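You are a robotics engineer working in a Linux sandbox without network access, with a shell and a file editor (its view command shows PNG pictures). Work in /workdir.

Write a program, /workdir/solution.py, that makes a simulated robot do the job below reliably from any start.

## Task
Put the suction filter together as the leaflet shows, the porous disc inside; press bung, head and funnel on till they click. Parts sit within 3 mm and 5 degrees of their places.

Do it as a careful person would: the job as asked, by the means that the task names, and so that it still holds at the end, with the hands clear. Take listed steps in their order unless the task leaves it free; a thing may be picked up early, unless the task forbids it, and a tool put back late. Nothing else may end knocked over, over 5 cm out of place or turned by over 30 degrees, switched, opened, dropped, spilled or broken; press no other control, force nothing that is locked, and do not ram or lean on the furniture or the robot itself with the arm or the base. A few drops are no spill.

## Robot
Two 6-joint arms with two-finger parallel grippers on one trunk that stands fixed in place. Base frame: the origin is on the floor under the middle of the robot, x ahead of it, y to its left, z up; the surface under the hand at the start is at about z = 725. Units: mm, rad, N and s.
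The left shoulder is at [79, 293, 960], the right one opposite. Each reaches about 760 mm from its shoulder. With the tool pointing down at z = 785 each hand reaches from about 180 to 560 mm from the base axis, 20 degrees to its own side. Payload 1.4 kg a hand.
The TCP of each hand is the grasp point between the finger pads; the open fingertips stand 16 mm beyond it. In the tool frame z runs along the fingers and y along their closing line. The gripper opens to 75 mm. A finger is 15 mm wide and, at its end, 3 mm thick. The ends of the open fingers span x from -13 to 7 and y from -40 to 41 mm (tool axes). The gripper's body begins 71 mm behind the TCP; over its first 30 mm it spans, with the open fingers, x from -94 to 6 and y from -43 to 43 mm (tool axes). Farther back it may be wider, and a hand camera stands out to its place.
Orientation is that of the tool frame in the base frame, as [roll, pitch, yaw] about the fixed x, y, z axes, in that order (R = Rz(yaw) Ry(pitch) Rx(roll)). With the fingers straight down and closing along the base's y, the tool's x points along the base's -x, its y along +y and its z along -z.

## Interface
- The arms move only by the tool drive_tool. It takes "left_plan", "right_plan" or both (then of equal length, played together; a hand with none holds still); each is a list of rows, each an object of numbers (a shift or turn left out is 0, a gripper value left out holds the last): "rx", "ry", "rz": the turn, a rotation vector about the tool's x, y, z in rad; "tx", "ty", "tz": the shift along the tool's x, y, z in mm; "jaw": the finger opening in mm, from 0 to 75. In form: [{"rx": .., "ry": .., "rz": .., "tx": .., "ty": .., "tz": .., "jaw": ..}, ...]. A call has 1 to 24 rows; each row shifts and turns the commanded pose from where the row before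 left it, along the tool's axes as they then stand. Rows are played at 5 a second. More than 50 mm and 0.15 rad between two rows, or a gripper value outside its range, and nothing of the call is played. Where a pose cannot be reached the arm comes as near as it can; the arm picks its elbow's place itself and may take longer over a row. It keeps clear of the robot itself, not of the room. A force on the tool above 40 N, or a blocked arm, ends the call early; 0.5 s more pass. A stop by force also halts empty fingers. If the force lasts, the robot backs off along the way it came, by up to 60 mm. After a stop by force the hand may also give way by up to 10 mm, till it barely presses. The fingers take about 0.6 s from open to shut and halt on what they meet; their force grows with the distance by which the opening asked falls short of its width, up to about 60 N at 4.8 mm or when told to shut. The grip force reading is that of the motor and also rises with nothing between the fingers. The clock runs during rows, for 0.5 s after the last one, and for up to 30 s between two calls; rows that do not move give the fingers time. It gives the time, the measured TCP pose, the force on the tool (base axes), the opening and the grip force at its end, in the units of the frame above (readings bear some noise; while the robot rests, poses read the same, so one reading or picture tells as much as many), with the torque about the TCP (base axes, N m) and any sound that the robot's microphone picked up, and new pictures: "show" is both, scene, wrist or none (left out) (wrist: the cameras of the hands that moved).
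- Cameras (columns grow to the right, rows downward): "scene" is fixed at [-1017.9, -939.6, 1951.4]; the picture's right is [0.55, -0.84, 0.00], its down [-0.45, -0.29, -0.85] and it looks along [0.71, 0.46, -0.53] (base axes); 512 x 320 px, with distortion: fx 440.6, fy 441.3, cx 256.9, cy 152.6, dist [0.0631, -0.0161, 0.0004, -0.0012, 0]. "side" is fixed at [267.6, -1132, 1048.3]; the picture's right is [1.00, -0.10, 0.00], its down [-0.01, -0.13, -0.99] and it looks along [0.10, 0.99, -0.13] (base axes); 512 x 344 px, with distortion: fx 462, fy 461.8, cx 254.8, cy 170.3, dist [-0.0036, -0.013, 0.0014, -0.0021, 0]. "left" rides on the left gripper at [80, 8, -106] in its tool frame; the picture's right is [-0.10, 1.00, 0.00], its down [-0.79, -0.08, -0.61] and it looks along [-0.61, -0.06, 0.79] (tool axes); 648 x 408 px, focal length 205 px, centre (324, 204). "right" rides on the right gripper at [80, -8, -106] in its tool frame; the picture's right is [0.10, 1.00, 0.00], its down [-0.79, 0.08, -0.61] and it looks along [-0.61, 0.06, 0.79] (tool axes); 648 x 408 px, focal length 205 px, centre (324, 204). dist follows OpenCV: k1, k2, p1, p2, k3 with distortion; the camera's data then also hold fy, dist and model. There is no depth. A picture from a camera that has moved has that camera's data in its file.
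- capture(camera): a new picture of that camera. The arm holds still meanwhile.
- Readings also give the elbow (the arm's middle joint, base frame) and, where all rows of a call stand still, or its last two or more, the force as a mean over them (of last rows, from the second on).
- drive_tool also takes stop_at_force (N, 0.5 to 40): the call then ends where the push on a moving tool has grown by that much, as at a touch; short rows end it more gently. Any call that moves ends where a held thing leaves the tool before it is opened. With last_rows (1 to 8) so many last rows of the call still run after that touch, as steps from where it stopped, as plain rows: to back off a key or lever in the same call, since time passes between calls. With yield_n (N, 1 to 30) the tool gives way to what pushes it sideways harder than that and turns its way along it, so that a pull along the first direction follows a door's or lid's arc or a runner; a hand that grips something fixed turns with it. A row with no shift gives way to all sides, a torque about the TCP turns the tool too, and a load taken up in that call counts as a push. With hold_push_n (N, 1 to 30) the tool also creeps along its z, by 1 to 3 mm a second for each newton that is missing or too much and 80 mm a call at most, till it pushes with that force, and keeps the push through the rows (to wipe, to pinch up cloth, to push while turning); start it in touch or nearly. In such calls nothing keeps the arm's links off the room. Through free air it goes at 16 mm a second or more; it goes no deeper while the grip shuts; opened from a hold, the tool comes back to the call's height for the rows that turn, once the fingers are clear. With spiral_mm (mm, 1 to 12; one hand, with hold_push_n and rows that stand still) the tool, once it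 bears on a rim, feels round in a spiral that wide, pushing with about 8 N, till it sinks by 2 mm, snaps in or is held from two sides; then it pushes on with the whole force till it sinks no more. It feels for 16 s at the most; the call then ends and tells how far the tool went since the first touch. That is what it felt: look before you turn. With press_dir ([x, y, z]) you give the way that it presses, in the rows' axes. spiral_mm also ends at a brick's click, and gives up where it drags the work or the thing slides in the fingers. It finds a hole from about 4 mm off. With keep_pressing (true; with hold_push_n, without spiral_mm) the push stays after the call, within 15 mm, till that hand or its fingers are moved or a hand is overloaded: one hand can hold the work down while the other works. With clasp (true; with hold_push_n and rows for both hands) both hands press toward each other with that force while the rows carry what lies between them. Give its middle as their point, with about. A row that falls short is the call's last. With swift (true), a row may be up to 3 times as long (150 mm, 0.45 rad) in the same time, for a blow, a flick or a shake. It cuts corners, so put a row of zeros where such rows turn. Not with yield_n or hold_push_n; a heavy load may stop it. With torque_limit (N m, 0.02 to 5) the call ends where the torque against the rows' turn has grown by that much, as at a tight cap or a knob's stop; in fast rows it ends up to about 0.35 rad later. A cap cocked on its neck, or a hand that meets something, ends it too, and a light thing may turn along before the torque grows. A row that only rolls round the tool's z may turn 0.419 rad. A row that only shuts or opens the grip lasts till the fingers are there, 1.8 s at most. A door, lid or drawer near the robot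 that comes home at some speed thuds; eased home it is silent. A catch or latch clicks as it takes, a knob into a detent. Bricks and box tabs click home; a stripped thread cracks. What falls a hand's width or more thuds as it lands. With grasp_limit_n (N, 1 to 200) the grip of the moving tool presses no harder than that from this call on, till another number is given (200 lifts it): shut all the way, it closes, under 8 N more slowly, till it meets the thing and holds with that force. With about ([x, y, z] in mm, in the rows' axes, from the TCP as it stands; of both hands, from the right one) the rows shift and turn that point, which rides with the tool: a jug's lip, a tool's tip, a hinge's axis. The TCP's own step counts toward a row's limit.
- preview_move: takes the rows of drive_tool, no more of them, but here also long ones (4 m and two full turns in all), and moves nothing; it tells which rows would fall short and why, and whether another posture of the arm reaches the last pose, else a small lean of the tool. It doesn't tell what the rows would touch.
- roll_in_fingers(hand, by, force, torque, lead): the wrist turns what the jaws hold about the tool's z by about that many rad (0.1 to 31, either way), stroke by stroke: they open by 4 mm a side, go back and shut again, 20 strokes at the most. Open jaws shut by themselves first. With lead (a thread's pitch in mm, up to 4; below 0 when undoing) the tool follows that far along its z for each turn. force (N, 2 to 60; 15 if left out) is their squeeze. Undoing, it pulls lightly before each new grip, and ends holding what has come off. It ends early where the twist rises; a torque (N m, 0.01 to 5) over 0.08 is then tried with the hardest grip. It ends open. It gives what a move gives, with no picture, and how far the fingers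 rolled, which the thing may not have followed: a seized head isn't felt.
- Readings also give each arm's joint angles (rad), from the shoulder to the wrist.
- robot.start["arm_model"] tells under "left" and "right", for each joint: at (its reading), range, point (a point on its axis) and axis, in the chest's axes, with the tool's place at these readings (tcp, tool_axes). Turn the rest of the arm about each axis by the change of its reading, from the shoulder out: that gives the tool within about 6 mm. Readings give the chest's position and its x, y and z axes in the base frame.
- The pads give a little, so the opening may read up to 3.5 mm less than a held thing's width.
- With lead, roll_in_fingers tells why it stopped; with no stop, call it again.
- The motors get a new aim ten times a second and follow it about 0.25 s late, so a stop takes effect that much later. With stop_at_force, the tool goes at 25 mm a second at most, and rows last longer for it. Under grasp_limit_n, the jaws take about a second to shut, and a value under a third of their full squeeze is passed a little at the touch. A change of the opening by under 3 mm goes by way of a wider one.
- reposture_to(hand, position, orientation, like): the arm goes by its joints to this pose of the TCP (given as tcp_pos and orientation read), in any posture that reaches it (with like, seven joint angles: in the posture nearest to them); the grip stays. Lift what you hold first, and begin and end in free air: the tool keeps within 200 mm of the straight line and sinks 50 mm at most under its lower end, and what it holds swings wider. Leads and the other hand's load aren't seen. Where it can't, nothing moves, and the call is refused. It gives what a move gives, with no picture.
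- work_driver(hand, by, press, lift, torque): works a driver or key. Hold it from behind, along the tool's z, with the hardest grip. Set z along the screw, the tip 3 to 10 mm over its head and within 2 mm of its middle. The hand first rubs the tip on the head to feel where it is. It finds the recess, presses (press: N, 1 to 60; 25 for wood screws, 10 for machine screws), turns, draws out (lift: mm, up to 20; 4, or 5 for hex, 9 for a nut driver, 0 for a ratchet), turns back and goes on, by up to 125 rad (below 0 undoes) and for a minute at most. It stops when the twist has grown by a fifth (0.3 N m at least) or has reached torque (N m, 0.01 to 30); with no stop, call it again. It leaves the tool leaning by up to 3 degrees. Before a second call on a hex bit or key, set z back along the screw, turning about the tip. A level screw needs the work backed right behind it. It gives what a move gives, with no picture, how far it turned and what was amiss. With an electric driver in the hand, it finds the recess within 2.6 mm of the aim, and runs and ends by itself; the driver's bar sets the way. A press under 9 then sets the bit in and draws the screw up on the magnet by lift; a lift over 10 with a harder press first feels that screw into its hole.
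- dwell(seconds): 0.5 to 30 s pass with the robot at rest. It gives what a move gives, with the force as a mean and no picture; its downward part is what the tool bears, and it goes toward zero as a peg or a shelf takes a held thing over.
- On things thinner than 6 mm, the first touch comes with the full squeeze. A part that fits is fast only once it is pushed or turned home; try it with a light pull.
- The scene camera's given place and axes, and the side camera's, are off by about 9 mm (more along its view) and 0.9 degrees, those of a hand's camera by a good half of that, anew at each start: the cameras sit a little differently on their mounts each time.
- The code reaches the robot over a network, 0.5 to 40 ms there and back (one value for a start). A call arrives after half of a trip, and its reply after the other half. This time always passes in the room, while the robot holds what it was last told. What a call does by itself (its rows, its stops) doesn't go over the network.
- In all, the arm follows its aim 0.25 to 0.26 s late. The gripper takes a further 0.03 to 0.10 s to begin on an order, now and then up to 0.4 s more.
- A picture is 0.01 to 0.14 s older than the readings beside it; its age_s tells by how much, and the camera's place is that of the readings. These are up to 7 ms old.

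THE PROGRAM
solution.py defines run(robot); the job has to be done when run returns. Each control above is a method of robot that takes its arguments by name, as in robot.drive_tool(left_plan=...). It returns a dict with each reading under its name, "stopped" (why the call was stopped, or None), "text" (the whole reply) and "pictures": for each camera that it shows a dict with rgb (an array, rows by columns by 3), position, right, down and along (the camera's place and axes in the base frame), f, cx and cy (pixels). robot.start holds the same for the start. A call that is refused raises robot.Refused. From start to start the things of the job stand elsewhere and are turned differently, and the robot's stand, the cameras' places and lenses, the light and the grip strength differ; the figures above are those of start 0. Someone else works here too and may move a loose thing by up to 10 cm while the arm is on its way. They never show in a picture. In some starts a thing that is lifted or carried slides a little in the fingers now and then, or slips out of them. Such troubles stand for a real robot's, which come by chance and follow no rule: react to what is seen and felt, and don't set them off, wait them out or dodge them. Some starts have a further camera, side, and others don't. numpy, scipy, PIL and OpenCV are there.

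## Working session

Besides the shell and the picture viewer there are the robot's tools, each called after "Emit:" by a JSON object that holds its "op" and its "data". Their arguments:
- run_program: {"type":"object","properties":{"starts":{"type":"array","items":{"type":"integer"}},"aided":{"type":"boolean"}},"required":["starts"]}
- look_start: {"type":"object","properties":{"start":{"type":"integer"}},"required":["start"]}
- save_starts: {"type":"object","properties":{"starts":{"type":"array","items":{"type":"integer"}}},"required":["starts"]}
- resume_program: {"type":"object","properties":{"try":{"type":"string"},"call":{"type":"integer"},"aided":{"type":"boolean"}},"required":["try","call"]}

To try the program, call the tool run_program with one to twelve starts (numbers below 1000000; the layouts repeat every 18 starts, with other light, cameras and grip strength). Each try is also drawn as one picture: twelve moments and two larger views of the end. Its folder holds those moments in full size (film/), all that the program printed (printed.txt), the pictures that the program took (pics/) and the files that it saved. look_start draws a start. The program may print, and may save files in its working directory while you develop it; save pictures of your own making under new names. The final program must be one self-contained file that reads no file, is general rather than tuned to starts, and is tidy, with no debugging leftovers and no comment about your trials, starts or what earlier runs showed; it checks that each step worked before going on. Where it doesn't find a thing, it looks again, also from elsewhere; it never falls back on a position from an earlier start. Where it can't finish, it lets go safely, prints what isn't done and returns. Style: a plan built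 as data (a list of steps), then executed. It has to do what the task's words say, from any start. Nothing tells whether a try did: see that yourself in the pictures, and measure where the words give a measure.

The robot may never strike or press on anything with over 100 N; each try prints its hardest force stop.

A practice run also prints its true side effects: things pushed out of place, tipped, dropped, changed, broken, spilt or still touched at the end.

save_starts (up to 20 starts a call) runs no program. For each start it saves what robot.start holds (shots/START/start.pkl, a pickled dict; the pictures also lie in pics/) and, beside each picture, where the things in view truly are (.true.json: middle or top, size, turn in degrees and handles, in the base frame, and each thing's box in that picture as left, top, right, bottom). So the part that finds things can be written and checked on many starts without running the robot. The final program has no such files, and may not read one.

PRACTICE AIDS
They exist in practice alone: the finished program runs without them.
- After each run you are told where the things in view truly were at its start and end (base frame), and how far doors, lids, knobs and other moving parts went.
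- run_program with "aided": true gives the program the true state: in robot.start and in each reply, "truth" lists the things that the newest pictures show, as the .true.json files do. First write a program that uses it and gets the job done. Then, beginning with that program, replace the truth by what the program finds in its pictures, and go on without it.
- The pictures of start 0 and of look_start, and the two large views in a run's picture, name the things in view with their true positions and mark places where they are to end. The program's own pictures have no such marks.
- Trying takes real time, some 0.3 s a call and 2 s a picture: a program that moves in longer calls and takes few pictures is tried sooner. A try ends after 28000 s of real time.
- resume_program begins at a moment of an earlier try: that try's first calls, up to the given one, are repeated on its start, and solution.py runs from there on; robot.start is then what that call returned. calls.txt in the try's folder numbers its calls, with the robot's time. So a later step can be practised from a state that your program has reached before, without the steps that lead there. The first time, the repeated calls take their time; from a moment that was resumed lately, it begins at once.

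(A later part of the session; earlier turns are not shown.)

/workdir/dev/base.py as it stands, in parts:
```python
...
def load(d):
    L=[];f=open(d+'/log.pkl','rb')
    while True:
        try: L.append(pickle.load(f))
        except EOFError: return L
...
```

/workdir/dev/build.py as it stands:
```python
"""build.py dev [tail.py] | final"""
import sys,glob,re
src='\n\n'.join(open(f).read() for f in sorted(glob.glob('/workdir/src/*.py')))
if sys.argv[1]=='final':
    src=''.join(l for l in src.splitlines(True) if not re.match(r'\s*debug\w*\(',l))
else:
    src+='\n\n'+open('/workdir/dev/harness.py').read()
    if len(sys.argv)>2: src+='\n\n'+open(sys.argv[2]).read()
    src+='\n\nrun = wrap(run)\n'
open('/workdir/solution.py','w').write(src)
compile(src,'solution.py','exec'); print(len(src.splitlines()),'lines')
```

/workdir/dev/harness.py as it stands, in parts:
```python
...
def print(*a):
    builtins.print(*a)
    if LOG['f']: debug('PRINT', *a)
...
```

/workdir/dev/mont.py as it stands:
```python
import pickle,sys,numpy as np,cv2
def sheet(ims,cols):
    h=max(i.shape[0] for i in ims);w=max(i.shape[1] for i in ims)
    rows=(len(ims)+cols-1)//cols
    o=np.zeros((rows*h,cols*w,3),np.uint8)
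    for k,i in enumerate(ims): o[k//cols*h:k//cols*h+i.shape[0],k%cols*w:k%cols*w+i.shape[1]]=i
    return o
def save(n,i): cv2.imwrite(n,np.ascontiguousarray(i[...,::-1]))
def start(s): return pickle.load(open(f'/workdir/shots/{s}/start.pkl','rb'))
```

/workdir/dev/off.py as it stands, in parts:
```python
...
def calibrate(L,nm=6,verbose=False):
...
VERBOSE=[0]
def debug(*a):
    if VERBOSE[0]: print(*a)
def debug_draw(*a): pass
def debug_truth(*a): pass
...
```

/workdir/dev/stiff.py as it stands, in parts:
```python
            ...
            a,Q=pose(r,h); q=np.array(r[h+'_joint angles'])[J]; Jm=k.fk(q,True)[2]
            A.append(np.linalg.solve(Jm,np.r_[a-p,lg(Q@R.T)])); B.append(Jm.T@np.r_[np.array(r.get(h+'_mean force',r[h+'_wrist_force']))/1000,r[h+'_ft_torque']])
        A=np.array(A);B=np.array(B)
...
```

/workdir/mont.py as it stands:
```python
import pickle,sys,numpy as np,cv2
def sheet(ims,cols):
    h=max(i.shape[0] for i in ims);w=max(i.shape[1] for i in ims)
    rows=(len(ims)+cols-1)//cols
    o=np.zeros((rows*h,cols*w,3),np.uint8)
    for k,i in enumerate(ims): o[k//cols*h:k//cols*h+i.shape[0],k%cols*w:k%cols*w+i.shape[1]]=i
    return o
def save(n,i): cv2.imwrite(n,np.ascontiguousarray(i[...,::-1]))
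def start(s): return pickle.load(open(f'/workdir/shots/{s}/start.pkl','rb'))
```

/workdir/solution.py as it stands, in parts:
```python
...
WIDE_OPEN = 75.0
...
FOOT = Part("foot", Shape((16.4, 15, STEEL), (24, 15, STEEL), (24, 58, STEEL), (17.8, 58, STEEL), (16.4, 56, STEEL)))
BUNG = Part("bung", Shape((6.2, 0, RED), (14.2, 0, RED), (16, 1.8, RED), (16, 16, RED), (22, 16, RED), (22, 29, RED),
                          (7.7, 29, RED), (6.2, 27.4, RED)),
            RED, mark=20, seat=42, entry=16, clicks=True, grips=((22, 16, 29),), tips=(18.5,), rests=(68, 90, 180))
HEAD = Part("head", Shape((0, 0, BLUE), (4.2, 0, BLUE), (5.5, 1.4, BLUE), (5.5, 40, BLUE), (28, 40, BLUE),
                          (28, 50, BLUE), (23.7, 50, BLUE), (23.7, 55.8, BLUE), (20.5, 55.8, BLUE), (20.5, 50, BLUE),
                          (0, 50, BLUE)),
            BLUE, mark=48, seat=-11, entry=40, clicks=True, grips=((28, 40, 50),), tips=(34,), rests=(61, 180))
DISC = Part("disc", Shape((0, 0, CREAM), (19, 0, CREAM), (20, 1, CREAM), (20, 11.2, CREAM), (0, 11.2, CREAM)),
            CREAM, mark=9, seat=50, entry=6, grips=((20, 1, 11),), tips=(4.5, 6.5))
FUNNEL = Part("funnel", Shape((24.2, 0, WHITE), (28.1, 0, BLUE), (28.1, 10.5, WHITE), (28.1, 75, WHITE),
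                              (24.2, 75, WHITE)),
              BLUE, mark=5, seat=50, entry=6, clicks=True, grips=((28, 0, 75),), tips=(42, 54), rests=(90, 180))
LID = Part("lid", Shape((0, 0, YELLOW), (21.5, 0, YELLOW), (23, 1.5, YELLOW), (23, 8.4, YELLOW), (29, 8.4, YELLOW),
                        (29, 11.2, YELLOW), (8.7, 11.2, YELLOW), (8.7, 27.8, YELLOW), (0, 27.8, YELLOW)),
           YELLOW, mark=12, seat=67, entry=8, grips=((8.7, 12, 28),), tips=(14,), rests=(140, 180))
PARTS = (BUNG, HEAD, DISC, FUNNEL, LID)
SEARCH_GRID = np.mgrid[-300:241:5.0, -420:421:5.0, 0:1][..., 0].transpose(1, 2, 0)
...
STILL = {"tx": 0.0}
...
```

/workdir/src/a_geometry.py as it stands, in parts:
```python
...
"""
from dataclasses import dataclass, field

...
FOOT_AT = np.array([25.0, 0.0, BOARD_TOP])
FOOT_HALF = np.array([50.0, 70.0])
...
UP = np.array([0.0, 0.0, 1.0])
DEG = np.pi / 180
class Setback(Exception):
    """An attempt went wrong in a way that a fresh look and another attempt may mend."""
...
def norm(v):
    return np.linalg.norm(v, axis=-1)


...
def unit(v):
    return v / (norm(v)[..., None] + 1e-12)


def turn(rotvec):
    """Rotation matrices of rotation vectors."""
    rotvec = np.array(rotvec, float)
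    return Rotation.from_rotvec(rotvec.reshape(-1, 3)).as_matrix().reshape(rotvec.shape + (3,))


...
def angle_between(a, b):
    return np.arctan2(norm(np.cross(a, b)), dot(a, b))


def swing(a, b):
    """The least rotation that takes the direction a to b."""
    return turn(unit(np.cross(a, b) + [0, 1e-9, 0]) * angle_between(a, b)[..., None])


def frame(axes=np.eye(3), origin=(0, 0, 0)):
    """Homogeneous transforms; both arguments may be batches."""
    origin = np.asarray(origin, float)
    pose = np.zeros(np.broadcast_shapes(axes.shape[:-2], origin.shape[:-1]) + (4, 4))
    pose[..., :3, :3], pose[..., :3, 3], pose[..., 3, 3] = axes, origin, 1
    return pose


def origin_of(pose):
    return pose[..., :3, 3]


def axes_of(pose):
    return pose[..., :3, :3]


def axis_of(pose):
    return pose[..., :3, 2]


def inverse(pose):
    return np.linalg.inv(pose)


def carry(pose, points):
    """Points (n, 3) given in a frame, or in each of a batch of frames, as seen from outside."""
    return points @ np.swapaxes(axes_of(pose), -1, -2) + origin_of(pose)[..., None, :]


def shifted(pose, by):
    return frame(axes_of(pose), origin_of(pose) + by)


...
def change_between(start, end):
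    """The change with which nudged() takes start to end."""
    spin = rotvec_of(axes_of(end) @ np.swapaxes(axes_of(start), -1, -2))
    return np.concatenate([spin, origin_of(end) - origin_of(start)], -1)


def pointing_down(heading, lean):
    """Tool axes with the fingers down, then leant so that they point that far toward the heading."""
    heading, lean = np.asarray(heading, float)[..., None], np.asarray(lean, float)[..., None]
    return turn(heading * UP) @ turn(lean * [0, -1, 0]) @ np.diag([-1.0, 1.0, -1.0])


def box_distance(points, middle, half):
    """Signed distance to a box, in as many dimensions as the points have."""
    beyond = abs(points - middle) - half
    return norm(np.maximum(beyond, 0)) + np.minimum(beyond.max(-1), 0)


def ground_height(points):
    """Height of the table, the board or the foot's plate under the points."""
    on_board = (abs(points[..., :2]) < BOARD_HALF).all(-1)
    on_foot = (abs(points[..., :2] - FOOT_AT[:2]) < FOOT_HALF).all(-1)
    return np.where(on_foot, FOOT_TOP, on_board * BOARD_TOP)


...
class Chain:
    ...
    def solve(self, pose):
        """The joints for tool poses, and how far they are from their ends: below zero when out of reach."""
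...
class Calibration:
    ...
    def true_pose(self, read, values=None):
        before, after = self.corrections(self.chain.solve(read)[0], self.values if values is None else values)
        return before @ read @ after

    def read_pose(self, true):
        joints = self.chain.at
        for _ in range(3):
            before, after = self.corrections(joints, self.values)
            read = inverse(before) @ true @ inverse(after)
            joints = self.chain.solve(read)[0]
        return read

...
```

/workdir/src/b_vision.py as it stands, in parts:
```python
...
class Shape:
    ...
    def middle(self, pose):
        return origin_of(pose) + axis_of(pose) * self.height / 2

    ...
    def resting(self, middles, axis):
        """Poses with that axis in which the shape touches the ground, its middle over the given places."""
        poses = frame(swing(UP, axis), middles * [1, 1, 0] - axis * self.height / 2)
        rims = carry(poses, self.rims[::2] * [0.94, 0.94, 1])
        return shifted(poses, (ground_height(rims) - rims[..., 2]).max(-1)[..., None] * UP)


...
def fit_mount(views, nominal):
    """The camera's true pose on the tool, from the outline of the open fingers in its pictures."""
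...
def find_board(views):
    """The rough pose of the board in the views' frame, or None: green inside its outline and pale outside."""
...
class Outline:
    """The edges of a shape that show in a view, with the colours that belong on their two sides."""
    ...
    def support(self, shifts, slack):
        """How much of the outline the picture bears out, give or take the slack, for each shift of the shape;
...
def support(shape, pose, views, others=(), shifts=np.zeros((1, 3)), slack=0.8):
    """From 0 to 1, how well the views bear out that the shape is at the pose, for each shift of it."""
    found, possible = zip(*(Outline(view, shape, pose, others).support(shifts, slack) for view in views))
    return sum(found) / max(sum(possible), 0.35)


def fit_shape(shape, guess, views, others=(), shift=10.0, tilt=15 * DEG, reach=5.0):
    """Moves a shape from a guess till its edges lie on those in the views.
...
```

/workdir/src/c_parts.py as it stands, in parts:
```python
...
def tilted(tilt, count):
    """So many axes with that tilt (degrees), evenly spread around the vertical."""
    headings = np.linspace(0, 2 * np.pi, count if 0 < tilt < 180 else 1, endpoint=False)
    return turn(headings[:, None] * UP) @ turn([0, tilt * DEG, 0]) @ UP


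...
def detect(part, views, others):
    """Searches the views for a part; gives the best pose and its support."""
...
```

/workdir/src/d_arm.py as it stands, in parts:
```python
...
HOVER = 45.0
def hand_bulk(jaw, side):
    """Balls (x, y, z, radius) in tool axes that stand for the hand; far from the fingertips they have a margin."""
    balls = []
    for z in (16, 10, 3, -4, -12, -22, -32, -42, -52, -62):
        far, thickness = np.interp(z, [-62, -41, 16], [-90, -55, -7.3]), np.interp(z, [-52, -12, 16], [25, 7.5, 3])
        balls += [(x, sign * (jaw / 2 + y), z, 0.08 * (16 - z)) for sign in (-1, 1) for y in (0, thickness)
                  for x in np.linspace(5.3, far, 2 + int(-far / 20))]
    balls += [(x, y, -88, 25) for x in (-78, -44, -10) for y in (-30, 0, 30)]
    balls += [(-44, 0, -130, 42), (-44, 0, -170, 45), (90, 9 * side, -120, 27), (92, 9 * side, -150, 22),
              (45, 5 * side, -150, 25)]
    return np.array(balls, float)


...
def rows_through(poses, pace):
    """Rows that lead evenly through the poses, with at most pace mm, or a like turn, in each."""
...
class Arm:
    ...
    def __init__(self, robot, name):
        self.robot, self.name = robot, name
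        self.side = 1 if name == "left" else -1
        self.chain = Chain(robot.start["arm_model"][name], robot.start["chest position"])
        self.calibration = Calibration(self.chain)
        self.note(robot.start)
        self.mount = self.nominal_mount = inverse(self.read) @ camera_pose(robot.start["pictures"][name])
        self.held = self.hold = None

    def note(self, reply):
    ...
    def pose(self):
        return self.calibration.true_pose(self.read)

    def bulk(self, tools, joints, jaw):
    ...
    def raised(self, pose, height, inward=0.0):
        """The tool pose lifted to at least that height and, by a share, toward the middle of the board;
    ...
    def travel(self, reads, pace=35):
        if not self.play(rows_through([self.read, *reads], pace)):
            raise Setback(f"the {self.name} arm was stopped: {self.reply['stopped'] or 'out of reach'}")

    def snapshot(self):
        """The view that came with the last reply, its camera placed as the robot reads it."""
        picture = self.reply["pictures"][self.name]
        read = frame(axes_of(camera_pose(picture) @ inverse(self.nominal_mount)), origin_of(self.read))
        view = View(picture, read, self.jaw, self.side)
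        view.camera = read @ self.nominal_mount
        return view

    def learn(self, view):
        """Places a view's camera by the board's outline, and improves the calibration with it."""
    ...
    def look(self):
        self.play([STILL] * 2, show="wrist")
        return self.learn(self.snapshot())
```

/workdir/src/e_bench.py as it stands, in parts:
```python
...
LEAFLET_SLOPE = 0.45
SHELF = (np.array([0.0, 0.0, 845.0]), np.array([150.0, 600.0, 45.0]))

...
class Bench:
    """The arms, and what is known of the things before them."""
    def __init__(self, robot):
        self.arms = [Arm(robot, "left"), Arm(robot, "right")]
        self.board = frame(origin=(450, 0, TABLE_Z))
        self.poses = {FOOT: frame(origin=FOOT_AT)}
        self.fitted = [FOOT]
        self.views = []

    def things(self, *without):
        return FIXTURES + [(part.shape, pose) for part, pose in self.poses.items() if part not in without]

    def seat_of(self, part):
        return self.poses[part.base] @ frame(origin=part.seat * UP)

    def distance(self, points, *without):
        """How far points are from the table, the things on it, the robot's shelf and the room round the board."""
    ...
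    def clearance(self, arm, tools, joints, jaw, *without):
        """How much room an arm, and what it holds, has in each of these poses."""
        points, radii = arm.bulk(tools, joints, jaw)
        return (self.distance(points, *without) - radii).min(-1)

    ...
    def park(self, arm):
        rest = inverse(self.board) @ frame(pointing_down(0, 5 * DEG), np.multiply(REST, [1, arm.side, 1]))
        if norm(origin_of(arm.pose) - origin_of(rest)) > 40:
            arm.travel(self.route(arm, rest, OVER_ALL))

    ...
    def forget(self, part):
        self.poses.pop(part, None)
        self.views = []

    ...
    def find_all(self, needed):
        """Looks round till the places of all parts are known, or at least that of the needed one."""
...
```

```bash
cd /workdir && sed -i 's/np.array(\[150.0, 600.0, 45.0\])/np.array([157.0, 600.0, 45.0])/' src/e_bench.py && sed -i 's/(90, 9 \* side, -120, 27), (92, 9 \* side, -150, 22)/(90, 9 * side, -120, 22), (92, 9 * side, -150, 18)/' src/d_arm.py && python - <<'E'
p='/workdir/src/d_arm.py'; s=open(p).read()
s=s.replace('''        self.held = self.hold = None
''','''        self.trim = frame()
        self.held = self.hold = None
''')
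s=s.replace("        return self.calibration.true_pose(self.read)\n","        return self.calibration.true_pose(self.read) @ self.trim\n")
s=s.replace('''    def snapshot(self''','''    def read_for(self, pose):
        return self.calibration.read_pose(pose @ inverse(self.trim))

    def approach(self, pose, pace=10):
        """Goes straight to a pose near by, and makes up for what the soft joints fall short."""
        goal = self.read_for(pose)
        if self.chain.solve(goal)[1] < 0.01:
            raise Setback(f"the {self.name} arm does not reach far enough")
        for _ in range(3):
            miss = change_between(self.read, goal)
            debug("   miss", miss[:3] / DEG, miss[3:])
            if norm(miss[:3]) < 0.8 * DEG and norm(miss[3:]) < 0.6:
                break
            self.travel([goal], pace)

    def snapshot(self''')
s=s.replace('''        return self.learn(self.snapshot())
''','''        view = self.learn(self.snapshot())
        self.trim = inverse(self.calibration.true_pose(self.read)) @ view.tool
        return view
''')
open(p,'w').write(s)
E
cat > src/f_grasps.py <<'E'
# ------------------------------------------------------------------------------------------------ grasps

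PAD = np.array([-1.5, 0.0, 10.0])
FINGERTIP = np.array([[5.3, 0.0, 16.0], [-7.3, 0.0, 15.0]])
SPINS = frame(turn(np.arange(0, 360, 10)[:, None] * DEG * UP))
REGRASP_COST = 7.0


@dataclass
class Move:
    """A part is taken by this arm, in this tool pose, and put down in this pose, or fitted if there is none."""
    arm: Arm
    tool: np.ndarray
    width: float
    jaw: float
    stop: np.ndarray = None


def lifted(tools, height):
    """Tool poses moved up as steeply as the open fingers can slide past a thing between them."""
    closing = tools[..., :3, 1]
    return shifted(tools, height * unit(UP - closing * closing[..., 2:]))


def grasps_of(part):
    """Tool poses in the part's frame, the widths held, and how ill each suits the fitting of the part."""
    grasps = []
    for rank, (radius, tip) in enumerate(part.grips):
        for lean in range(-30, 61, 5):
            axes = pointing_down(0, lean * DEG)
            height = tip - ((FINGERTIP - PAD) @ axes[2]).min()
            cost = 1.5 * rank + ((lean - 15) / (10 if part.clicks else 20)) ** 2
            grasps.append((frame(axes, height * UP - axes @ PAD), 2 * radius, cost))
    radius, height = part.waist
    for axes in pointing_down(0, np.arange(-180, 180, 7.5) * DEG):
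        grasps.append((frame(axes, height * UP - axes @ PAD), 2 * radius, np.inf))
    return [np.array(column) for column in zip(*grasps)]


def stances(bench, arm, part, pose, grasps, jaws, rise=HOVER):
    """For each grasp of the part in that pose: the cost, and the tool pose, of the best way round its axis."""
    tools = pose @ SPINS[:, None] @ grasps
    steepness = angle_between(axis_of(tools), -UP)
    costs = np.where((steepness < 68 * DEG) & (abs(tools[..., 2, 1]) < 0.45), steepness ** 2, np.inf)
    for height in (rise, 0, 14):
        live = np.nonzero(np.isfinite(costs))
        if not len(live[0]):
            break
        poses = lifted(tools[live], height)
        joints, slack = arm.chain.solve(arm.calibration.read_pose(poses))
        room = np.zeros(len(poses))
        for jaw in np.unique(jaws):
            chosen = (slack > 0.07) & (jaws[live[1]] == jaw)
            if chosen.any():
                room[chosen] = bench.clearance(arm, poses[chosen], joints[chosen], jaw, part)
        strain = 0.05 / np.maximum(slack, 0.07) + 0.1 * joints[:, 5] ** 2
        costs[live] += np.where(room > 2.5, strain + 8 / np.maximum(room, 2.5), np.inf)
    for failed_arm, failed in bench.failed_tools:
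        miss = change_between(failed, tools)
        costs += 3.0 * (failed_arm is arm) * (norm(miss[..., :3]) < 12 * DEG) * (norm(miss[..., 3:]) < 25)
    return costs.min(0), tools[costs.argmin(0), np.arange(len(grasps))]


def seat_stances(bench, arm, part, grasps, jaws):
    above = shifted(bench.seat_of(part), 6 * UP)
    return stances(bench, arm, part, above, grasps, jaws, rise=max(part.entry + 12, 25))


def stops_for(bench, part):
    """Poses in which the part may be put down, on level ground with room around it."""
    spots = SEARCH_GRID[::3, ::3].reshape(-1, 3)
    around = spots[:, None] + 32 * tilted(90, 8)
    spots = spots[np.ptp(ground_height(around), axis=1) == 0]
    room = np.min([shape.distance(pose, spots + 25 * UP) for shape, pose in bench.things(part)], 0)
    room = np.minimum(room, box_distance(spots[:, :2], FOOT_AT[:2], FOOT_HALF) + 15)
    merit = np.minimum(room, 90) - norm((carry(bench.board, spots) - [370, 0, 0]) * [0.35, 0.15, 0])
    merit[room < 55] = -np.inf
    stops = []
    for _ in range(3):
        spot = spots[merit.argmax()]
        stops += [part.shape.resting(spot, axis) for tilt in (0,) + part.rests if tilt <= 90
                  for axis in tilted(tilt, 6)]
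        merit[norm(spots - spot) < 130] = -np.inf
    return stops


def choose_move(bench, part):
    """The best way to take the part, and where to put it down if it can't be fitted as it is then held."""
    grasps, widths, unfitness = grasps_of(part)
    for play in (18, 8):
        jaws = np.minimum(widths + play, WIDE_OPEN)
        taking, tools = map(np.array, zip(*(stances(bench, arm, part, bench.poses[part], grasps, jaws)
                                            for arm in bench.arms)))
        fitting = unfitness + [seat_stances(bench, arm, part, grasps, jaws)[0] for arm in bench.arms]
        stops, onward = [None], fitting[None]
        if (taking + fitting).min() > taking.min() + fitting.min() + REGRASP_COST:
            stops += stops_for(bench, part)
            handling = np.array([[stances(bench, arm, part, stop, grasps, jaws)[0] + 1 - stop[2, 2]
                                  for arm in bench.arms] for stop in stops[1:]]) / 2
            for _ in range(3):
                lying = (handling + onward.min(0)).min((1, 2), keepdims=True)
                onward = np.vstack([fitting[None], handling + lying + REGRASP_COST])
        total = taking + onward.min(0)
        side, grasp = np.unravel_index(total.argmin(), total.shape)
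        debug("move", part.name, side, "lean", np.round(np.arctan2(grasps[grasp, 0, 2], -grasps[grasp, 2, 2]) / DEG), "grasp", grasp, "costs", taking[side, grasp].round(1), fitting[side, grasp].round(1), total.min().round(1), "direct", (taking + fitting).min(1))
        if np.isfinite(total.min()):
            return Move(bench.arms[side], tools[side, grasp], widths[grasp], jaws[grasp],
                        stops[onward[:, side, grasp].argmin()])
    raise Setback(f"no hand can get at the {part.name}")
E
sed -i 's/^        self.views = \[\]\n\n    def things/XX/' src/e_bench.py && python - <<'E'
p='/workdir/src/e_bench.py'; s=open(p).read()
s=s.replace('''        self.fitted = [FOOT]
        self.views = []
''','''        self.fitted = [FOOT]
        self.views = []
        self.failed_tools = []
''')
open(p,'w').write(s)
E
cat > dev/t10.py <<'E'
from off import *
VERBOSE[0]=0
import off
def mkbench(d):
    f=f'/tmp/bench_{d}.pkl'
    L=load('../runs/'+d); L=L[:-4] if d[:3]=='004' else L
    class R: start=L[0][2]
    B=Bench(R)
    if not os.path.exists(f):
        V,C,b=calibrate(L); B.views=V['left'][:7]+V['right'][:7]
        P={}
        for part in PARTS: P[part.name]=B.poses[part]=detect(part,B.views,B.things())[0]
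        pickle.dump((C,b,P),open(f,'wb'))
    C,b,P=pickle.load(open(f,'rb')); B.board=b
    for a in B.arms: a.calibration=C[a.name]; a.reaches=lambda r:True
    for part in PARTS: B.poses[part]=P[part.name]
    return B
if __name__=='__main__':
  for d in sys.argv[1:] or [f'008_start{s}' for s in (0,1,2,4,5,6,7,8,9,10,12,15)]+[f'004_start{s}' for s in (3,11,13,14)]:
    VERBOSE[0]=0; B=mkbench(d); print(d); VERBOSE[0]=1
    for part in (BUNG,HEAD,DISC,FUNNEL,LID):
        for k in range(3):
            t=time.time()
            try: m=choose_move(B,part)
            except Setback as e: print(e); break
            if time.time()-t>1: print('   time',round(time.time()-t,1))
            if m.stop is None: break
            print('   stop',origin_of(m.stop),axis_of(m.stop)); B.poses[part]=m.stop
        B.poses[part]=B.seat_of(part); B.fitted.append(part)
E
cd dev; python t10.py
```

```text
008_start0
move bung 0 lean 15.0 grasp 9 costs 1.0 1.6 2.6 direct [ 2.56 17.02]
move head 1 lean 20.0 grasp 10 costs 0.9 1.7 2.7 direct [12.39  2.66]
move disc 0 lean 15.0 grasp 9 costs 3.7 2.1 5.7 direct [5.75 6.4 ]
   time 1.0
move funnel 0 lean 15.0 grasp 9 costs 2.1 0.9 3.0 direct [2.97 3.24]
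move lid 1 lean 25.0 grasp 11 costs 1.4 2.0 3.4 direct [3.46 3.44]
008_start1
move bung 0 lean 15.0 grasp 9 costs 1.1 1.6 2.6 direct [2.61 3.18]
move head 1 lean 15.0 grasp 9 costs 0.8 1.4 2.2 direct [7.52 2.21]
move disc 0 lean 15.0 grasp 9 costs 2.6 2.1 4.7 direct [4.72  inf]
move funnel 0 lean 35.0 grasp 13 costs 2.0 5.0 6.9 direct [ 6.95 12.07]
move lid 0 lean 20.0 grasp 10 costs 1.2 1.7 2.9 direct [2.93 3.03]
008_start2
move bung 0 lean 15.0 grasp 9 costs 1.1 1.6 2.7 direct [ 2.66 17.88]
move head 0 lean 15.0 grasp 9 costs 0.8 1.4 2.2 direct [2.2  3.59]
move disc 1 lean -10.0 grasp 4 costs 4.8 4.5 9.2 direct [9.42 9.24]
move funnel 1 lean 15.0 grasp 9 costs 1.1 0.8 1.9 direct [2.02 1.89]
   time 1.1
move lid 0 lean 50.0 grasp 16 costs 2.9 5.1 8.0 direct [8.03 8.03]
008_start4
move bung 1 lean 15.0 grasp 9 costs 1.0 1.5 2.5 direct [2.56 2.55]
move head 1 lean 15.0 grasp 9 costs 1.0 1.3 2.3 direct [7.13 2.35]
move disc 0 lean 15.0 grasp 9 costs 2.0 2.0 4.0 direct [4.05 8.15]
   time 1.1
move funnel 0 lean 15.0 grasp 9 costs 0.8 0.8 1.6 direct [ 1.55 15.02]
move lid 1 lean 35.0 grasp 13 costs 3.3 2.7 6.0 direct [6.19 5.97]
008_start5
move bung 0 lean 90.0 grasp 55 costs 3.5 inf 16.0 direct [inf inf]
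   time 3.4
   stop [-158.28   11.64   13.15] [-0.46 -0.8   0.37]
move bung 0 lean 25.0 grasp 11 costs 2.7 2.6 5.3 direct [ 5.33 17.79]
move head 1 lean 25.0 grasp 11 costs 1.2 2.6 3.8 direct [13.27  3.82]
move disc 0 lean 15.0 grasp 9 costs 2.3 2.2 4.4 direct [4.43 5.43]
   time 1.0
move funnel 0 lean 20.0 grasp 10 costs 0.7 1.1 1.8 direct [ 1.8  11.56]
move lid 0 lean 20.0 grasp 10 costs 1.2 1.8 3.0 direct [3.04 3.92]
008_start6
move bung 0 lean 30.0 grasp 12 costs 1.2 4.1 5.3 direct [5.31 9.84]
move head 1 lean 15.0 grasp 9 costs 0.7 1.4 2.1 direct [4.97 2.1 ]
move disc 1 lean 20.0 grasp 10 costs 2.6 2.2 4.8 direct [5.64 4.77]
move funnel 1 lean 15.0 grasp 9 costs 0.7 1.0 1.7 direct [5.32 1.7 ]
move lid 1 lean 20.0 grasp 10 costs 1.3 1.7 3.0 direct [4.74 3.01]
008_start7
move bung 0 lean 98.0 grasp 56 costs 1.8 inf 17.8 direct [inf inf]
   time 3.0
   stop [ 38.28 138.36  21.15] [0.46 0.8  0.37]
move bung 0 lean 35.0 grasp 13 costs 3.2 5.8 9.0 direct [9.03  inf]
move head 1 lean 15.0 grasp 9 costs 0.8 1.7 2.5 direct [3.68 2.5 ]
move disc 0 lean 15.0 grasp 9 costs 2.4 2.0 4.4 direct [4.43 5.02]
   time 1.1
move funnel 0 lean 15.0 grasp 9 costs 0.7 0.8 1.5 direct [ 1.53 23.78]
move lid 0 lean 15.0 grasp 9 costs 1.5 1.6 3.1 direct [3.09 3.47]
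008_start8
move bung 1 lean 15.0 grasp 9 costs 1.6 1.7 3.3 direct [3.46 3.28]
move head 1 lean 15.0 grasp 9 costs 1.1 1.5 2.7 direct [2.77 2.66]
move disc 0 lean 20.0 grasp 10 costs 3.0 2.1 5.1 direct [5.11 5.24]
move funnel 0 lean 15.0 grasp 9 costs 0.7 0.9 1.6 direct [1.57  inf]
move lid 1 lean 25.0 grasp 11 costs 1.2 1.9 3.1 direct [5.33 3.13]
008_start9
move bung 0 lean 15.0 grasp 9 costs 1.0 1.5 2.5 direct [2.48 2.8 ]
move head 0 lean 20.0 grasp 10 costs 1.1 1.6 2.7 direct [2.67 7.5 ]
move disc 0 lean 15.0 grasp 9 costs 2.8 2.0 4.8 direct [4.83  inf]
move funnel 0 lean 15.0 grasp 9 costs 0.6 0.8 1.4 direct [ 1.44 25.35]
move lid 0 lean 15.0 grasp 9 costs 1.5 1.6 3.1 direct [3.06 4.08]
008_start10
move bung 1 lean 50.0 grasp 16 costs 3.2 14.4 13.4 direct [  inf 14.78]
   time 3.3
   stop [-150.   75.    0.] [0. 0. 1.]
move bung 0 lean 15.0 grasp 9 costs 1.1 1.6 2.7 direct [2.71 5.58]
move head 0 lean 20.0 grasp 10 costs 1.0 1.6 2.6 direct [2.61 5.35]
move disc 0 lean 15.0 grasp 9 costs 2.1 2.1 4.3 direct [4.27  inf]
move funnel 0 lean 15.0 grasp 9 costs 0.7 1.0 1.7 direct [1.68  inf]
move lid 0 lean 20.0 grasp 10 costs 1.2 1.8 3.0 direct [3.01 4.84]
008_start12
move bung 0 lean 15.0 grasp 9 costs 1.2 1.5 2.7 direct [2.68 9.95]
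move head 1 lean 25.0 grasp 11 costs 1.0 2.6 3.6 direct [4.92 3.59]
move disc 0 lean 5.0 grasp 7 costs 2.6 2.3 4.9 direct [4.89 6.31]
move funnel 0 lean 15.0 grasp 9 costs 0.7 0.8 1.4 direct [1.43  inf]
move lid 0 lean 15.0 grasp 9 costs 1.3 1.5 2.8 direct [2.82 3.91]
008_start15
move bung 1 lean 15.0 grasp 9 costs 1.3 1.5 2.8 direct [4.11 2.78]
move head 1 lean 15.0 grasp 9 costs 1.3 1.3 2.6 direct [10.02  2.61]
move disc 0 lean 15.0 grasp 9 costs 2.3 2.2 4.5 direct [4.46 6.28]
   time 1.0
move funnel 1 lean -5.0 grasp 5 costs 3.4 5.4 8.7 direct [9.52 8.74]
move lid 1 lean 15.0 grasp 9 costs 1.3 1.5 2.9 direct [3.35 2.87]
004_start3
move bung 1 lean 15.0 grasp 9 costs 1.2 1.5 2.7 direct [2.94 2.65]
move head 1 lean 15.0 grasp 9 costs 1.2 1.3 2.5 direct [13.35  2.48]
move disc 1 lean 25.0 grasp 11 costs 4.2 2.4 6.5 direct [7.49 6.54]
   time 1.1
move funnel 1 lean -30.0 grasp 19 costs 5.7 23.3 14.3 direct [29.48 24.73]
   time 3.7
   stop [ -75. -105.    8.] [0. 0. 1.]
move funnel 1 lean 15.0 grasp 9 costs 0.8 0.7 1.5 direct [1.95 1.5 ]
   time 1.1
move lid 1 lean 10.0 grasp 8 costs 1.4 1.6 3.0 direct [5.51 2.98]
004_start11
move bung 0 lean -90.0 grasp 31 costs 2.0 inf 14.6 direct [inf inf]
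   time 3.1
   stop [ 21.72 273.36  13.15] [-0.46  0.8   0.37]
move bung 0 lean 25.0 grasp 11 costs 2.8 2.6 5.4 direct [5.4 inf]
move head 0 lean 15.0 grasp 9 costs 0.8 1.3 2.1 direct [2.14 2.25]
move disc 0 lean 35.0 grasp 13 costs 1.6 3.3 4.9 direct [4.93  inf]
move funnel 0 lean 15.0 grasp 9 costs 0.8 0.8 1.6 direct [1.61 4.38]
move lid 1 lean 20.0 grasp 10 costs 1.3 1.7 3.1 direct [4.24 3.05]
004_start13
move bung 0 lean 15.0 grasp 9 costs 1.0 1.6 2.6 direct [ 2.61 18.91]
move head 1 lean 15.0 grasp 9 costs 0.7 1.3 2.1 direct [2.12 2.06]
move disc 1 lean 15.0 grasp 9 costs 3.1 2.0 5.1 direct [5.6 5.1]
   time 1.1
move funnel 0 lean 15.0 grasp 9 costs 0.8 1.0 1.7 direct [1.74 2.58]
   time 1.0
move lid 1 lean 15.0 grasp 9 costs 1.3 1.7 2.9 direct [3.14 2.95]
004_start14
move bung 1 lean 20.0 grasp 10 costs 1.4 1.8 3.2 direct [3.97 3.18]
move head 1 lean 20.0 grasp 10 costs 1.1 1.6 2.6 direct [3.46 2.65]
move disc 1 lean 15.0 grasp 9 costs 2.4 2.0 4.4 direct [5.5  4.38]
   time 1.0
move funnel 1 lean 15.0 grasp 9 costs 0.7 0.8 1.5 direct [3.55 1.46]
   time 1.1
move lid 1 lean 15.0 grasp 9 costs 1.3 1.5 2.8 direct [7.47 2.81]
```

```bash
cd /workdir && cat > src/g_steps.py <<'E'
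# ------------------------------------------------------------------------------------------------- steps

ATTEMPTS = 10


def survey(bench):
    """Finds the board, calibrates both hands on it and finds the parts."""
    views = {arm: [arm.snapshot()] for arm in bench.arms}
    board = find_board([view for taken in views.values() for view in taken])
    for number, (x, y, z, heading, lean) in enumerate(LOOKOUTS):
        if number >= 2 and board is not None:
            break
        for arm in bench.arms:
            place = (x, arm.side * y + (0 if board is None else origin_of(board)[1]), z)
            for other in bench.arms:
                if other is not arm:
                    other.travel([frame(pointing_down(0, 5 * DEG), np.multiply(REST, [1, other.side, 1]))])
            arm.travel([arm.raised(frame(pointing_down(-arm.side * heading * DEG, lean * DEG), place), 0)])
            arm.play([{"jaw": WIDE_OPEN}] * 2, show="wrist")
            views[arm].append(arm.snapshot())
        board = find_board([view for taken in views.values() for view in taken[-2:]])
    if board is None:
        raise Setback("the board is nowhere to be seen")

    bench.board = board
    for arm, taken in views.items():
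        arm.mount = fit_mount(taken, arm.nominal_mount)
        arm.calibration.base = inverse(board)
        for view in reversed(taken):
            arm.learn(view)
        if not arm.calibration.sightings:
            raise Setback(f"the {arm.name} camera can't make out the board's outline")
        for view in taken:
            arm.place(view)
            debug(arm.name, view.sighting is not None, change_between(arm.calibration.true_pose(view.read), view.tool) / np.r_[[DEG] * 3, 1, 1, 1])
        bench.views += taken
    bench.find_all(BUNG)


def refit(bench, part, views):
    """Measures anew where a loose part lies; one that stands on level ground is known to be upright."""
    others = bench.things(part)
    pose = fit_shape(part.shape, bench.poses[part], views, others, shift=(5, 5, 1), tilt=6 * DEG, reach=4)
    upright = part.shape.resting(part.shape.middle(pose), UP)
    if angle_between(axis_of(pose), UP) < 5 * DEG and abs(origin_of(pose - upright)[2]) < 3:
        pose = fit_shape(part.shape, upright, views, others, shift=(3, 3, 0.1), tilt=0.05 * DEG, reach=2)
    score = support(part.shape, pose, views[-1:], others)[0]
    debug_truth(f"refit {score:.2f}", part, pose)
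    debug_draw("refit", views[-1], [(part.shape, pose)])
    if score < DOUBTFUL:
        bench.forget(part)
        raise Setback(f"the {part.name} is not where it was")
    moved, bench.poses[part] = pose @ inverse(bench.poses[part]), pose
    return moved


def follow_held(bench, arm):
    """Looks, and measures how the part sits in the fingers."""
    part, view = arm.held, bench.look(arm)
    in_hand = copy(view)
    in_hand.camera = arm.mount
    hold = fit_shape(part.shape, arm.hold, [in_hand], shift=(1.5, 1.5, 1.5), tilt=5 * DEG, reach=4)
    score = support(part.shape, hold, [in_hand])[0]
    debug("held", round(score, 2), change_between(arm.hold, hold) / np.r_[[DEG] * 3, 1, 1, 1], arm.jaw)
    if score < DOUBTFUL or arm.jaw < 10:
        arm.held = None
        bench.forget(part)
        raise Setback(f"the {part.name} is no longer in the fingers")
    arm.hold = hold
    debug_truth("held", part, arm.pose @ hold)
    return view


def take(bench, part, move):
    arm, tool = move.arm, move.tool
    bench.go(arm, arm.raised(lifted(tool, HOVER), OVER_ALL), OVER_ALL)
    views = [bench.look(arm)]
    if len(bench.poses) <= len(PARTS):
        raise Setback("something has been moved")
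    tool = refit(bench, part, views) @ tool
    arm.play([{"jaw": move.jaw}])
    bench.go(arm, lifted(tool, HOVER))
    for height in (10, 0):
        arm.approach(lifted(tool, height))
        views.append(bench.look(arm))
        if len(bench.poses) <= len(PARTS):
            raise Setback("something has been moved")
        tool = refit(bench, part, views[-2:]) @ tool
    arm.approach(tool)
    arm.play([{"jaw": 0.0}], grasp_limit_n=50 if part.clicks else 25)
    debug("gripped", arm.jaw, move.width, arm.reply[arm.name + "_grip_force"])
    if abs(arm.jaw - move.width + 2) > 5:
        raise Setback(f"the fingers did not close on the {part.name}")
    arm.held, arm.hold = part, inverse(arm.pose) @ bench.poses.pop(part)
    arm.travel([arm.read_for(lifted(tool, 20))], pace=8)
    follow_held(bench, arm)


def tool_for(arm, pose):
    """The tool pose, turned least from the present one, that brings the held part to that pose."""
    now = arm.pose @ arm.hold
    return frame(swing(axis_of(now), axis_of(pose)) @ axes_of(now), origin_of(pose)) @ inverse(arm.hold)


def bring(bench, arm, pose, low, high, jaw):
    """Carries the held part to that height over a pose, the way round in which it can best be lowered."""
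    (cost,), (tool,) = stances(bench, arm, arm.held, shifted(pose, low * UP), inverse(arm.hold)[None],
                               np.array([jaw]), high - low)
    if not np.isfinite(cost):
        raise Setback(f"the {arm.held.name} can't be put there as it is held")
    bench.go(arm, shifted(tool, (high - low) * UP))


def let_go(bench, arm, jaw):
    part = arm.held
    bench.poses[part], arm.held = arm.pose @ arm.hold, None
    arm.play([{"jaw": min(arm.jaw + 7, jaw)}, {"jaw": jaw}])
    bench.go(arm, arm.raised(lifted(arm.pose, HOVER), 0))


def set_down(bench, arm, stop, jaw):
    bring(bench, arm, stop, 3, 20, jaw)
    follow_held(bench, arm)
    arm.approach(tool_for(arm, shifted(stop, 4 * UP)))
    arm.travel([arm.read_for(tool_for(arm, shifted(stop, -1 * UP)))], pace=2)
    let_go(bench, arm, jaw)


def insert(bench, arm, jaw):
    part = arm.held
    bring(bench, arm, bench.seat_of(part), 6, part.entry + 18, jaw)
    for gap in (8, 3, 1):
        view = follow_held(bench, arm)
        others = bench.things(part.base) + [(part.shape, arm.pose @ arm.hold)]
        bench.poses[part.base] = fit_shape(part.base.shape, bench.poses[part.base], [view], others,
                                           shift=(0.7, 0.7, 0.1), tilt=0.05 * DEG, reach=2.5)
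        debug_truth("base", part.base, bench.poses[part.base])
        debug_draw("insert", view, [(part.shape, arm.pose @ arm.hold), (part.base.shape, bench.poses[part.base])])
        arm.approach(tool_for(arm, shifted(bench.seat_of(part), (part.entry + gap) * UP)), pace=5)
    seat = bench.seat_of(part)
    home = tool_for(arm, seat)
    aim = arm.read
    for height in np.r_[np.linspace(part.entry, 0, 2 + part.entry // 6)[1:], np.arange(-2, -17 if part.clicks else -3, -2)]:
        goal = arm.read_for(shifted(home, height * UP))
        arm.play(rows_through([aim, goal], 2) + [STILL] * 2)
        aim = goal
        now = arm.pose @ arm.hold
        debug("press", height, origin_of(now) - origin_of(seat), axis_of(now)[:2] / DEG, arm.force, arm.reply[arm.name + "_ft_torque"])
        if "click" in arm.reply["text"] or arm.reply["stopped"] or arm.force[2] > 30:
            break
    debug(arm.reply["text"])
    arm.play(rows_through([aim, arm.read], 4))
    debug("eased", arm.force)
    let_go(bench, arm, jaw)
    view = bench.look(arm)
    pose = fit_shape(part.shape, seat, [view], bench.things(part), shift=3, tilt=5 * DEG, reach=4)
    debug_truth("placed", part, pose)
    debug("off seat", origin_of(pose) - origin_of(seat))
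    debug_draw("placed", view, [(part.shape, pose), (part.base.shape, bench.poses[part.base])])
    bench.poses[part] = seat
    bench.fitted.append(part)


def fit(bench, part):
    for _ in range(ATTEMPTS):
        try:
            bench.find_all(part)
            move = choose_move(bench, part)
            take(bench, part, move)
            if move.stop is None:
                insert(bench, move.arm, move.jaw)
                return
            set_down(bench, move.arm, move.stop, move.jaw)
        except Setback as setback:
            print(f"Trying again, as {setback}.")
            if any(arm.held for arm in bench.arms):
                raise
            for arm in bench.arms:
                arm.play([{"jaw": WIDE_OPEN}])
    raise Setback(f"the {part.name} could not be fitted")


def run(robot):
    bench = Bench(robot)
    survey(bench)
    for part in (BUNG, HEAD, DISC, FUNNEL, LID):
        fit(bench, part)
    for arm in bench.arms:
        bench.park(arm)
E
sed -i 's/^from dataclasses import dataclass, field/from copy import copy\nfrom dataclasses import dataclass/' src/a_geometry.py; python dev/build.py dev
```

```text
1423 lines
```

Emit:
{"op": "run_program", "data": {"starts": [13], "aided": true}}

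```text
start 13: the program crashed; ended at 22 s after 12 calls; force stops 0; side effects: none; picture: runs/009_start13/film.png
truly, at the start (base frame, mm): porous disc middle [297.0, 137.0, 735.0], turned 133.0 degrees; funnel lid middle [351.0, -165.0, 747.0], turned -143.0 degrees; rubber bung middle [507.0, 217.0, 747.0], turned 104.0 degrees; filter head middle [317.0, -70.0, 761.0], turned -163.0 degrees; filter funnel middle [447.0, 108.0, 770.0], turned 77.0 degrees; filter set board middle [430.0, -10.0, 743.0], turned -90.0 degrees; suction foot middle [457.0, -10.0, 762.0], turned -90.0 degrees
truly, at the end (base frame, mm): porous disc middle [297.0, 137.0, 735.0], turned 133.0 degrees; funnel lid middle [351.0, -165.0, 747.0], turned -143.0 degrees; rubber bung middle [507.0, 217.0, 747.0], turned 104.0 degrees; filter head middle [317.0, -70.0, 761.0], turned -163.0 degrees; filter funnel middle [447.0, 108.0, 770.0], turned 77.0 degrees; suction foot middle [457.0, -10.0, 762.0], turned -90.0 degrees; filter set board middle [430.0, -10.0, 743.0], turned -90.0 degrees; suction filter leaflet middle [740.0, -31.0, 858.0], turned -95.0 degrees
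Traceback (most recent call last):
  File "solution.py", line 1416, in g
    try: f(LOG['rec'])
         ~^^^^^^^^^^^^
  File "solution.py", line 1371, in run
    survey(bench)
    ~~~~~~^^^^^^^
  File "solution.py", line 1223, in survey
    bench.find_all(BUNG)
    ~~~~~~~~~~~~~~^^^^^^
  File "solution.py", line 1057, in find_all
    doubts = [place for place in self.recognise() if all(norm(place - other) > 40 for other in visited)]
                                 ~~~~~~~~~~~~~~^^
  File "solution.py", line 1033, in recognise
    pose, score = detect(part, self.views, self.things())
                  ~~~~~~^^^^^^^^^^^^^^^^^^^^^^^^^^^^^^^^^
  File "solution.py", line 754, in detect
    score = support(part.shape, pose, near, others)[0]
            ~~~~~~~^^^^^^^^^^^^^^^^^^^^^^^^^^^^^^^^
  File "solution.py", line 610, in support
    found, possible = zip(*(Outline(view, shape, pose, others).support(shifts, slack) for view in views))
    ^^^^^^^^^^^^^^^
ValueError: not enough values to unpack (expected 2, got 0)
```

```bash
cd /workdir && d=$(ls -d runs/* | tail -1) && echo $d && cat $d/out.txt | cut -c1-200
```

```text
runs/009_start13
[12 22s] left True [-0.08 -0.02 -0.04  0.02 -0.53  0.01]
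[12 22s] left True [ 0.01  0.02  0.03 -0.11  0.32  0.06]
[12 22s] left True [ 0.05 -0.01  0.    0.1   0.15 -0.05]
[12 22s] right True [-0.05 -0.12 -0.01  0.52 -0.05 -0.01]
[12 22s] right True [ 0.05 -0.02 -0.02  0.13  0.14  0.07]
[12 22s] right True [ 0.    0.11  0.04 -0.54 -0.06 -0.03]
[12 22s]    bung 0 0.75 [ 77.57 227.48  23.27] [ 0.   -0.01  1.  ] 0.7
[12 22s]    bung 0 0.73 [ 77.47 227.45  23.39] [ 0. -0.  1.] 0.7
[12 22s]    bung 0 0.72 [ 77.47 227.46  23.39] [ 0. -0.  1.] 0.7
[12 22s]    bung 68 0.63 [ 80.59 230.38  28.19] [-0.72 -0.63  0.3 ] 0.59
[12 22s]    bung 68 0.61 [ 82.59 229.59  26.83] [-0.87 -0.41  0.28] 0.59
[12 22s]    bung 68 0.6 [ 71.29 230.1   30.78] [ 0.87 -0.42  0.27] 0.51
[12 22s]    bung 90 0.66 [ 80.24 230.34  28.74] [-0.71 -0.65  0.27] 0.59
[12 22s]    bung 90 0.65 [ 80.43 224.73  28.68] [-0.71  0.66  0.26] 0.55
[12 22s]    bung 90 0.63 [ 82.91 229.29  26.97] [-0.9  -0.36  0.26] 0.59
[12 22s]    bung 180 0.59 [ 83.37 227.85  26.12] [-0.14  0.02 -0.99] 0.52
[12 22s]    bung 180 0.08 [114.71 223.59  22.25] [ 0.14  0.42 -0.9 ] 0.07
[12 22s]    bung 180 0.03 [ 96.01 253.59  21.9 ] [-0.09 -0.3  -0.95] 0.13
[12 22s] detected bung 0.7
[12 22s] found bung [ 77.57 227.48  23.27] tilt 0.3 [ 0.15 -0.29] true [ 77. 227.  22.] tilt 0 @12
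[12 22s]    lid 0 0.87 [ -80.26 -154.88   23.46] [-0.02  0.    1.  ] 0.86
[12 22s]    lid 0 0.69 [ -80.28 -154.87   23.53] [-0.02 -0.    1.  ] 0.86
[12 22s]    lid 0 0.67 [ -80.29 -154.87   23.54] [-0.02 -0.    1.  ] 0.86
[12 22s]    lid 140 0.46 [ -80.07 -155.11   22.16] [ 0.55 -0.46 -0.7 ] 0.39
[12 22s]    lid 140 0.45 [ -81.41 -151.11   21.88] [-0.1  -0.61 -0.78] 0.4
[12 22s]    lid 140 0.45 [ -81.77 -153.7    23.44] [ 0.73 -0.23 -0.64] 0.43
[12 22s]    lid 180 0.52 [ -80.1  -154.86   15.42] [ 0.02  0.   -1.  ] 0.66
[12 22s] detected lid 0.86
[12 22s] found lid [ -80.26 -154.88   23.46] tilt 1.3 [-1.25  0.01] true [ -79. -155.   22.] tilt 0 @12
[12 22s]    head 0 0.79 [-113.61  -60.02   37.66] [-0.02  0.    1.  ] 0.82
[12 22s]    head 0 0.78 [-113.6   -60.02   37.66] [-0.02  0.    1.  ] 0.82
[12 22s]    head 0 0.72 [-113.63  -60.01   37.66] [-0.02  0.    1.  ] 0.82
[12 22s]    head 61 0.46 [-96.3  -59.83  32.84] [-0.76  0.06  0.65] 0.55
[12 22s]    head 61 0.45 [-96.24 -55.93  31.91] [-0.73 -0.2   0.65] 0.53
[12 22s]    head 61 0.44 [-107.08  -38.92   30.24] [-0.18 -0.73  0.66] 0.43
[12 22s]    head 180 0.37 [-95.71 -56.04  38.16] [-0.1  -0.02 -0.99] 0.35
[12 22s] Traceback (most recent call last):
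  File "solution.py", line 1416, in g
    try: f(LOG['rec'])
         ~^^^^^^^^^^^^
  File "solution.py", line 1371, in run
    survey(bench)
    ~~~~~~^^^^^^^
  File "solution.py", line 1223, in survey
    bench.find_all(BUNG)
    ~~~~~~~~~~~~~~^^^^^^
  File "solution.py", line 1057, in find_all
    doubts = [place for place in self.recognise() if all(norm(place - other) > 40 for other in visited)]
                                 ~~~~~~~~~~~~~~^^
  File "solution.py", line 1033, in recognise
    pose, score = detect(part, self.views, self.things())
                  ~~~~~~^^^^^^^^^^^^^^^^^^^^^^^^^^^^^^^^^
  File "solution.py", line 754, in detect
    score = support(part.shape, pose, near, others)[0]
            ~~~~~~~^^^^^^^^^^^^^^^^^^^^^^^^^^^^^^^^
  File "solution.py", line 610, in support
    found, possible = zip(*(Outline(view, shape, pose, others).support(shifts, slack) for view in views))
    ^^^^^^^^^^^^^^^
ValueError: not enough values to unpack (expected 2, got 0)

[12 22s] cpu 9.076145730999999
```

```bash
cd /workdir && python - <<'E'
p='/workdir/src/b_vision.py'; s=open(p).read()
s=s.replace('''    found, possible = zip(*(Outline(view, shape, pose, others).support(shifts, slack) for view in views))
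    return sum(found) / max(sum(possible), 0.35)
''','''    shares = [Outline(view, shape, pose, others).support(shifts, slack) for view in views]
    found = sum((share[0] for share in shares), np.zeros(len(shifts)))
    return found / max(sum(share[1] for share in shares), 0.35)
''')
open(p,'w').write(s)
E
grep -n "shares = \[Outline" src/b_vision.py; python dev/build.py dev
```

```text
358:    shares = [Outline(view, shape, pose, others).support(shifts, slack) for view in views]
1424 lines
```

Emit:
{"op": "run_program", "data": {"starts": [13], "aided": true}}

```text
start 13: the program crashed; ended at 146 s after 123 calls; force stops 0; side effects: none; picture: runs/010_start13/film.png
truly, at the start (base frame, mm): porous disc middle [297.0, 137.0, 735.0], turned 133.0 degrees; funnel lid middle [351.0, -165.0, 747.0], turned -143.0 degrees; rubber bung middle [507.0, 217.0, 747.0], turned 104.0 degrees; filter head middle [317.0, -70.0, 761.0], turned -163.0 degrees; filter funnel middle [447.0, 108.0, 770.0], turned 77.0 degrees; filter set board middle [430.0, -10.0, 743.0], turned -90.0 degrees; suction foot middle [457.0, -10.0, 762.0], turned -90.0 degrees
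truly, at the end (base frame, mm): porous disc middle [297.0, 137.0, 735.0], turned 133.0 degrees; funnel lid middle [351.0, -165.0, 747.0], turned -143.0 degrees; rubber bung middle [455.0, -10.0, 791.0], turned 153.0 degrees; filter head middle [452.0, -9.0, 823.0], turned 177.0 degrees; filter funnel middle [447.0, 108.0, 770.0], turned 77.0 degrees; folded teal t-shirt middle [424.0, -569.0, 754.0], turned -89.0 degrees; folded teal t-shirt middle [441.0, -564.0, 734.0], turned -91.0 degrees; suction foot middle [457.0, -10.0, 762.0], turned -90.0 degrees; filter set board middle [430.0, -10.0, 743.0], turned -90.0 degrees
truly, parts that move: brown sample box left lid wing turns from 90 (shut) to 0 (open) degrees: 0 at the start, 0 to 0 on the way, 0 at the end
The bung is no longer where it was.
Trying again, as something has been moved.
Trying again, as the head is no longer in the fingers.
Trying again, as no hand can get at the head.
Trying again, as no hand can get at the head.
Trying again, as no hand can get at the head.
Trying again, as no hand can get at the head.
Trying again, as no hand can get at the head.
Trying again, as no hand can get at the head.
Trying again, as no hand can get at the head.
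Trying again, as no hand can get at the head.
Trying again, as no hand can get at the head.
Traceback (most recent call last):
  File "solution.py", line 1417, in g
    try: f(LOG['rec'])
         ~^^^^^^^^^^^^
  File "solution.py", line 1374, in run
    fit(bench, part)
    ~~~^^^^^^^^^^^^^
  File "solution.py", line 1367, in fit
    raise Setback(f"the {part.name} could not be fitted")
<run_path>.Setback: the head could not be fitted
```

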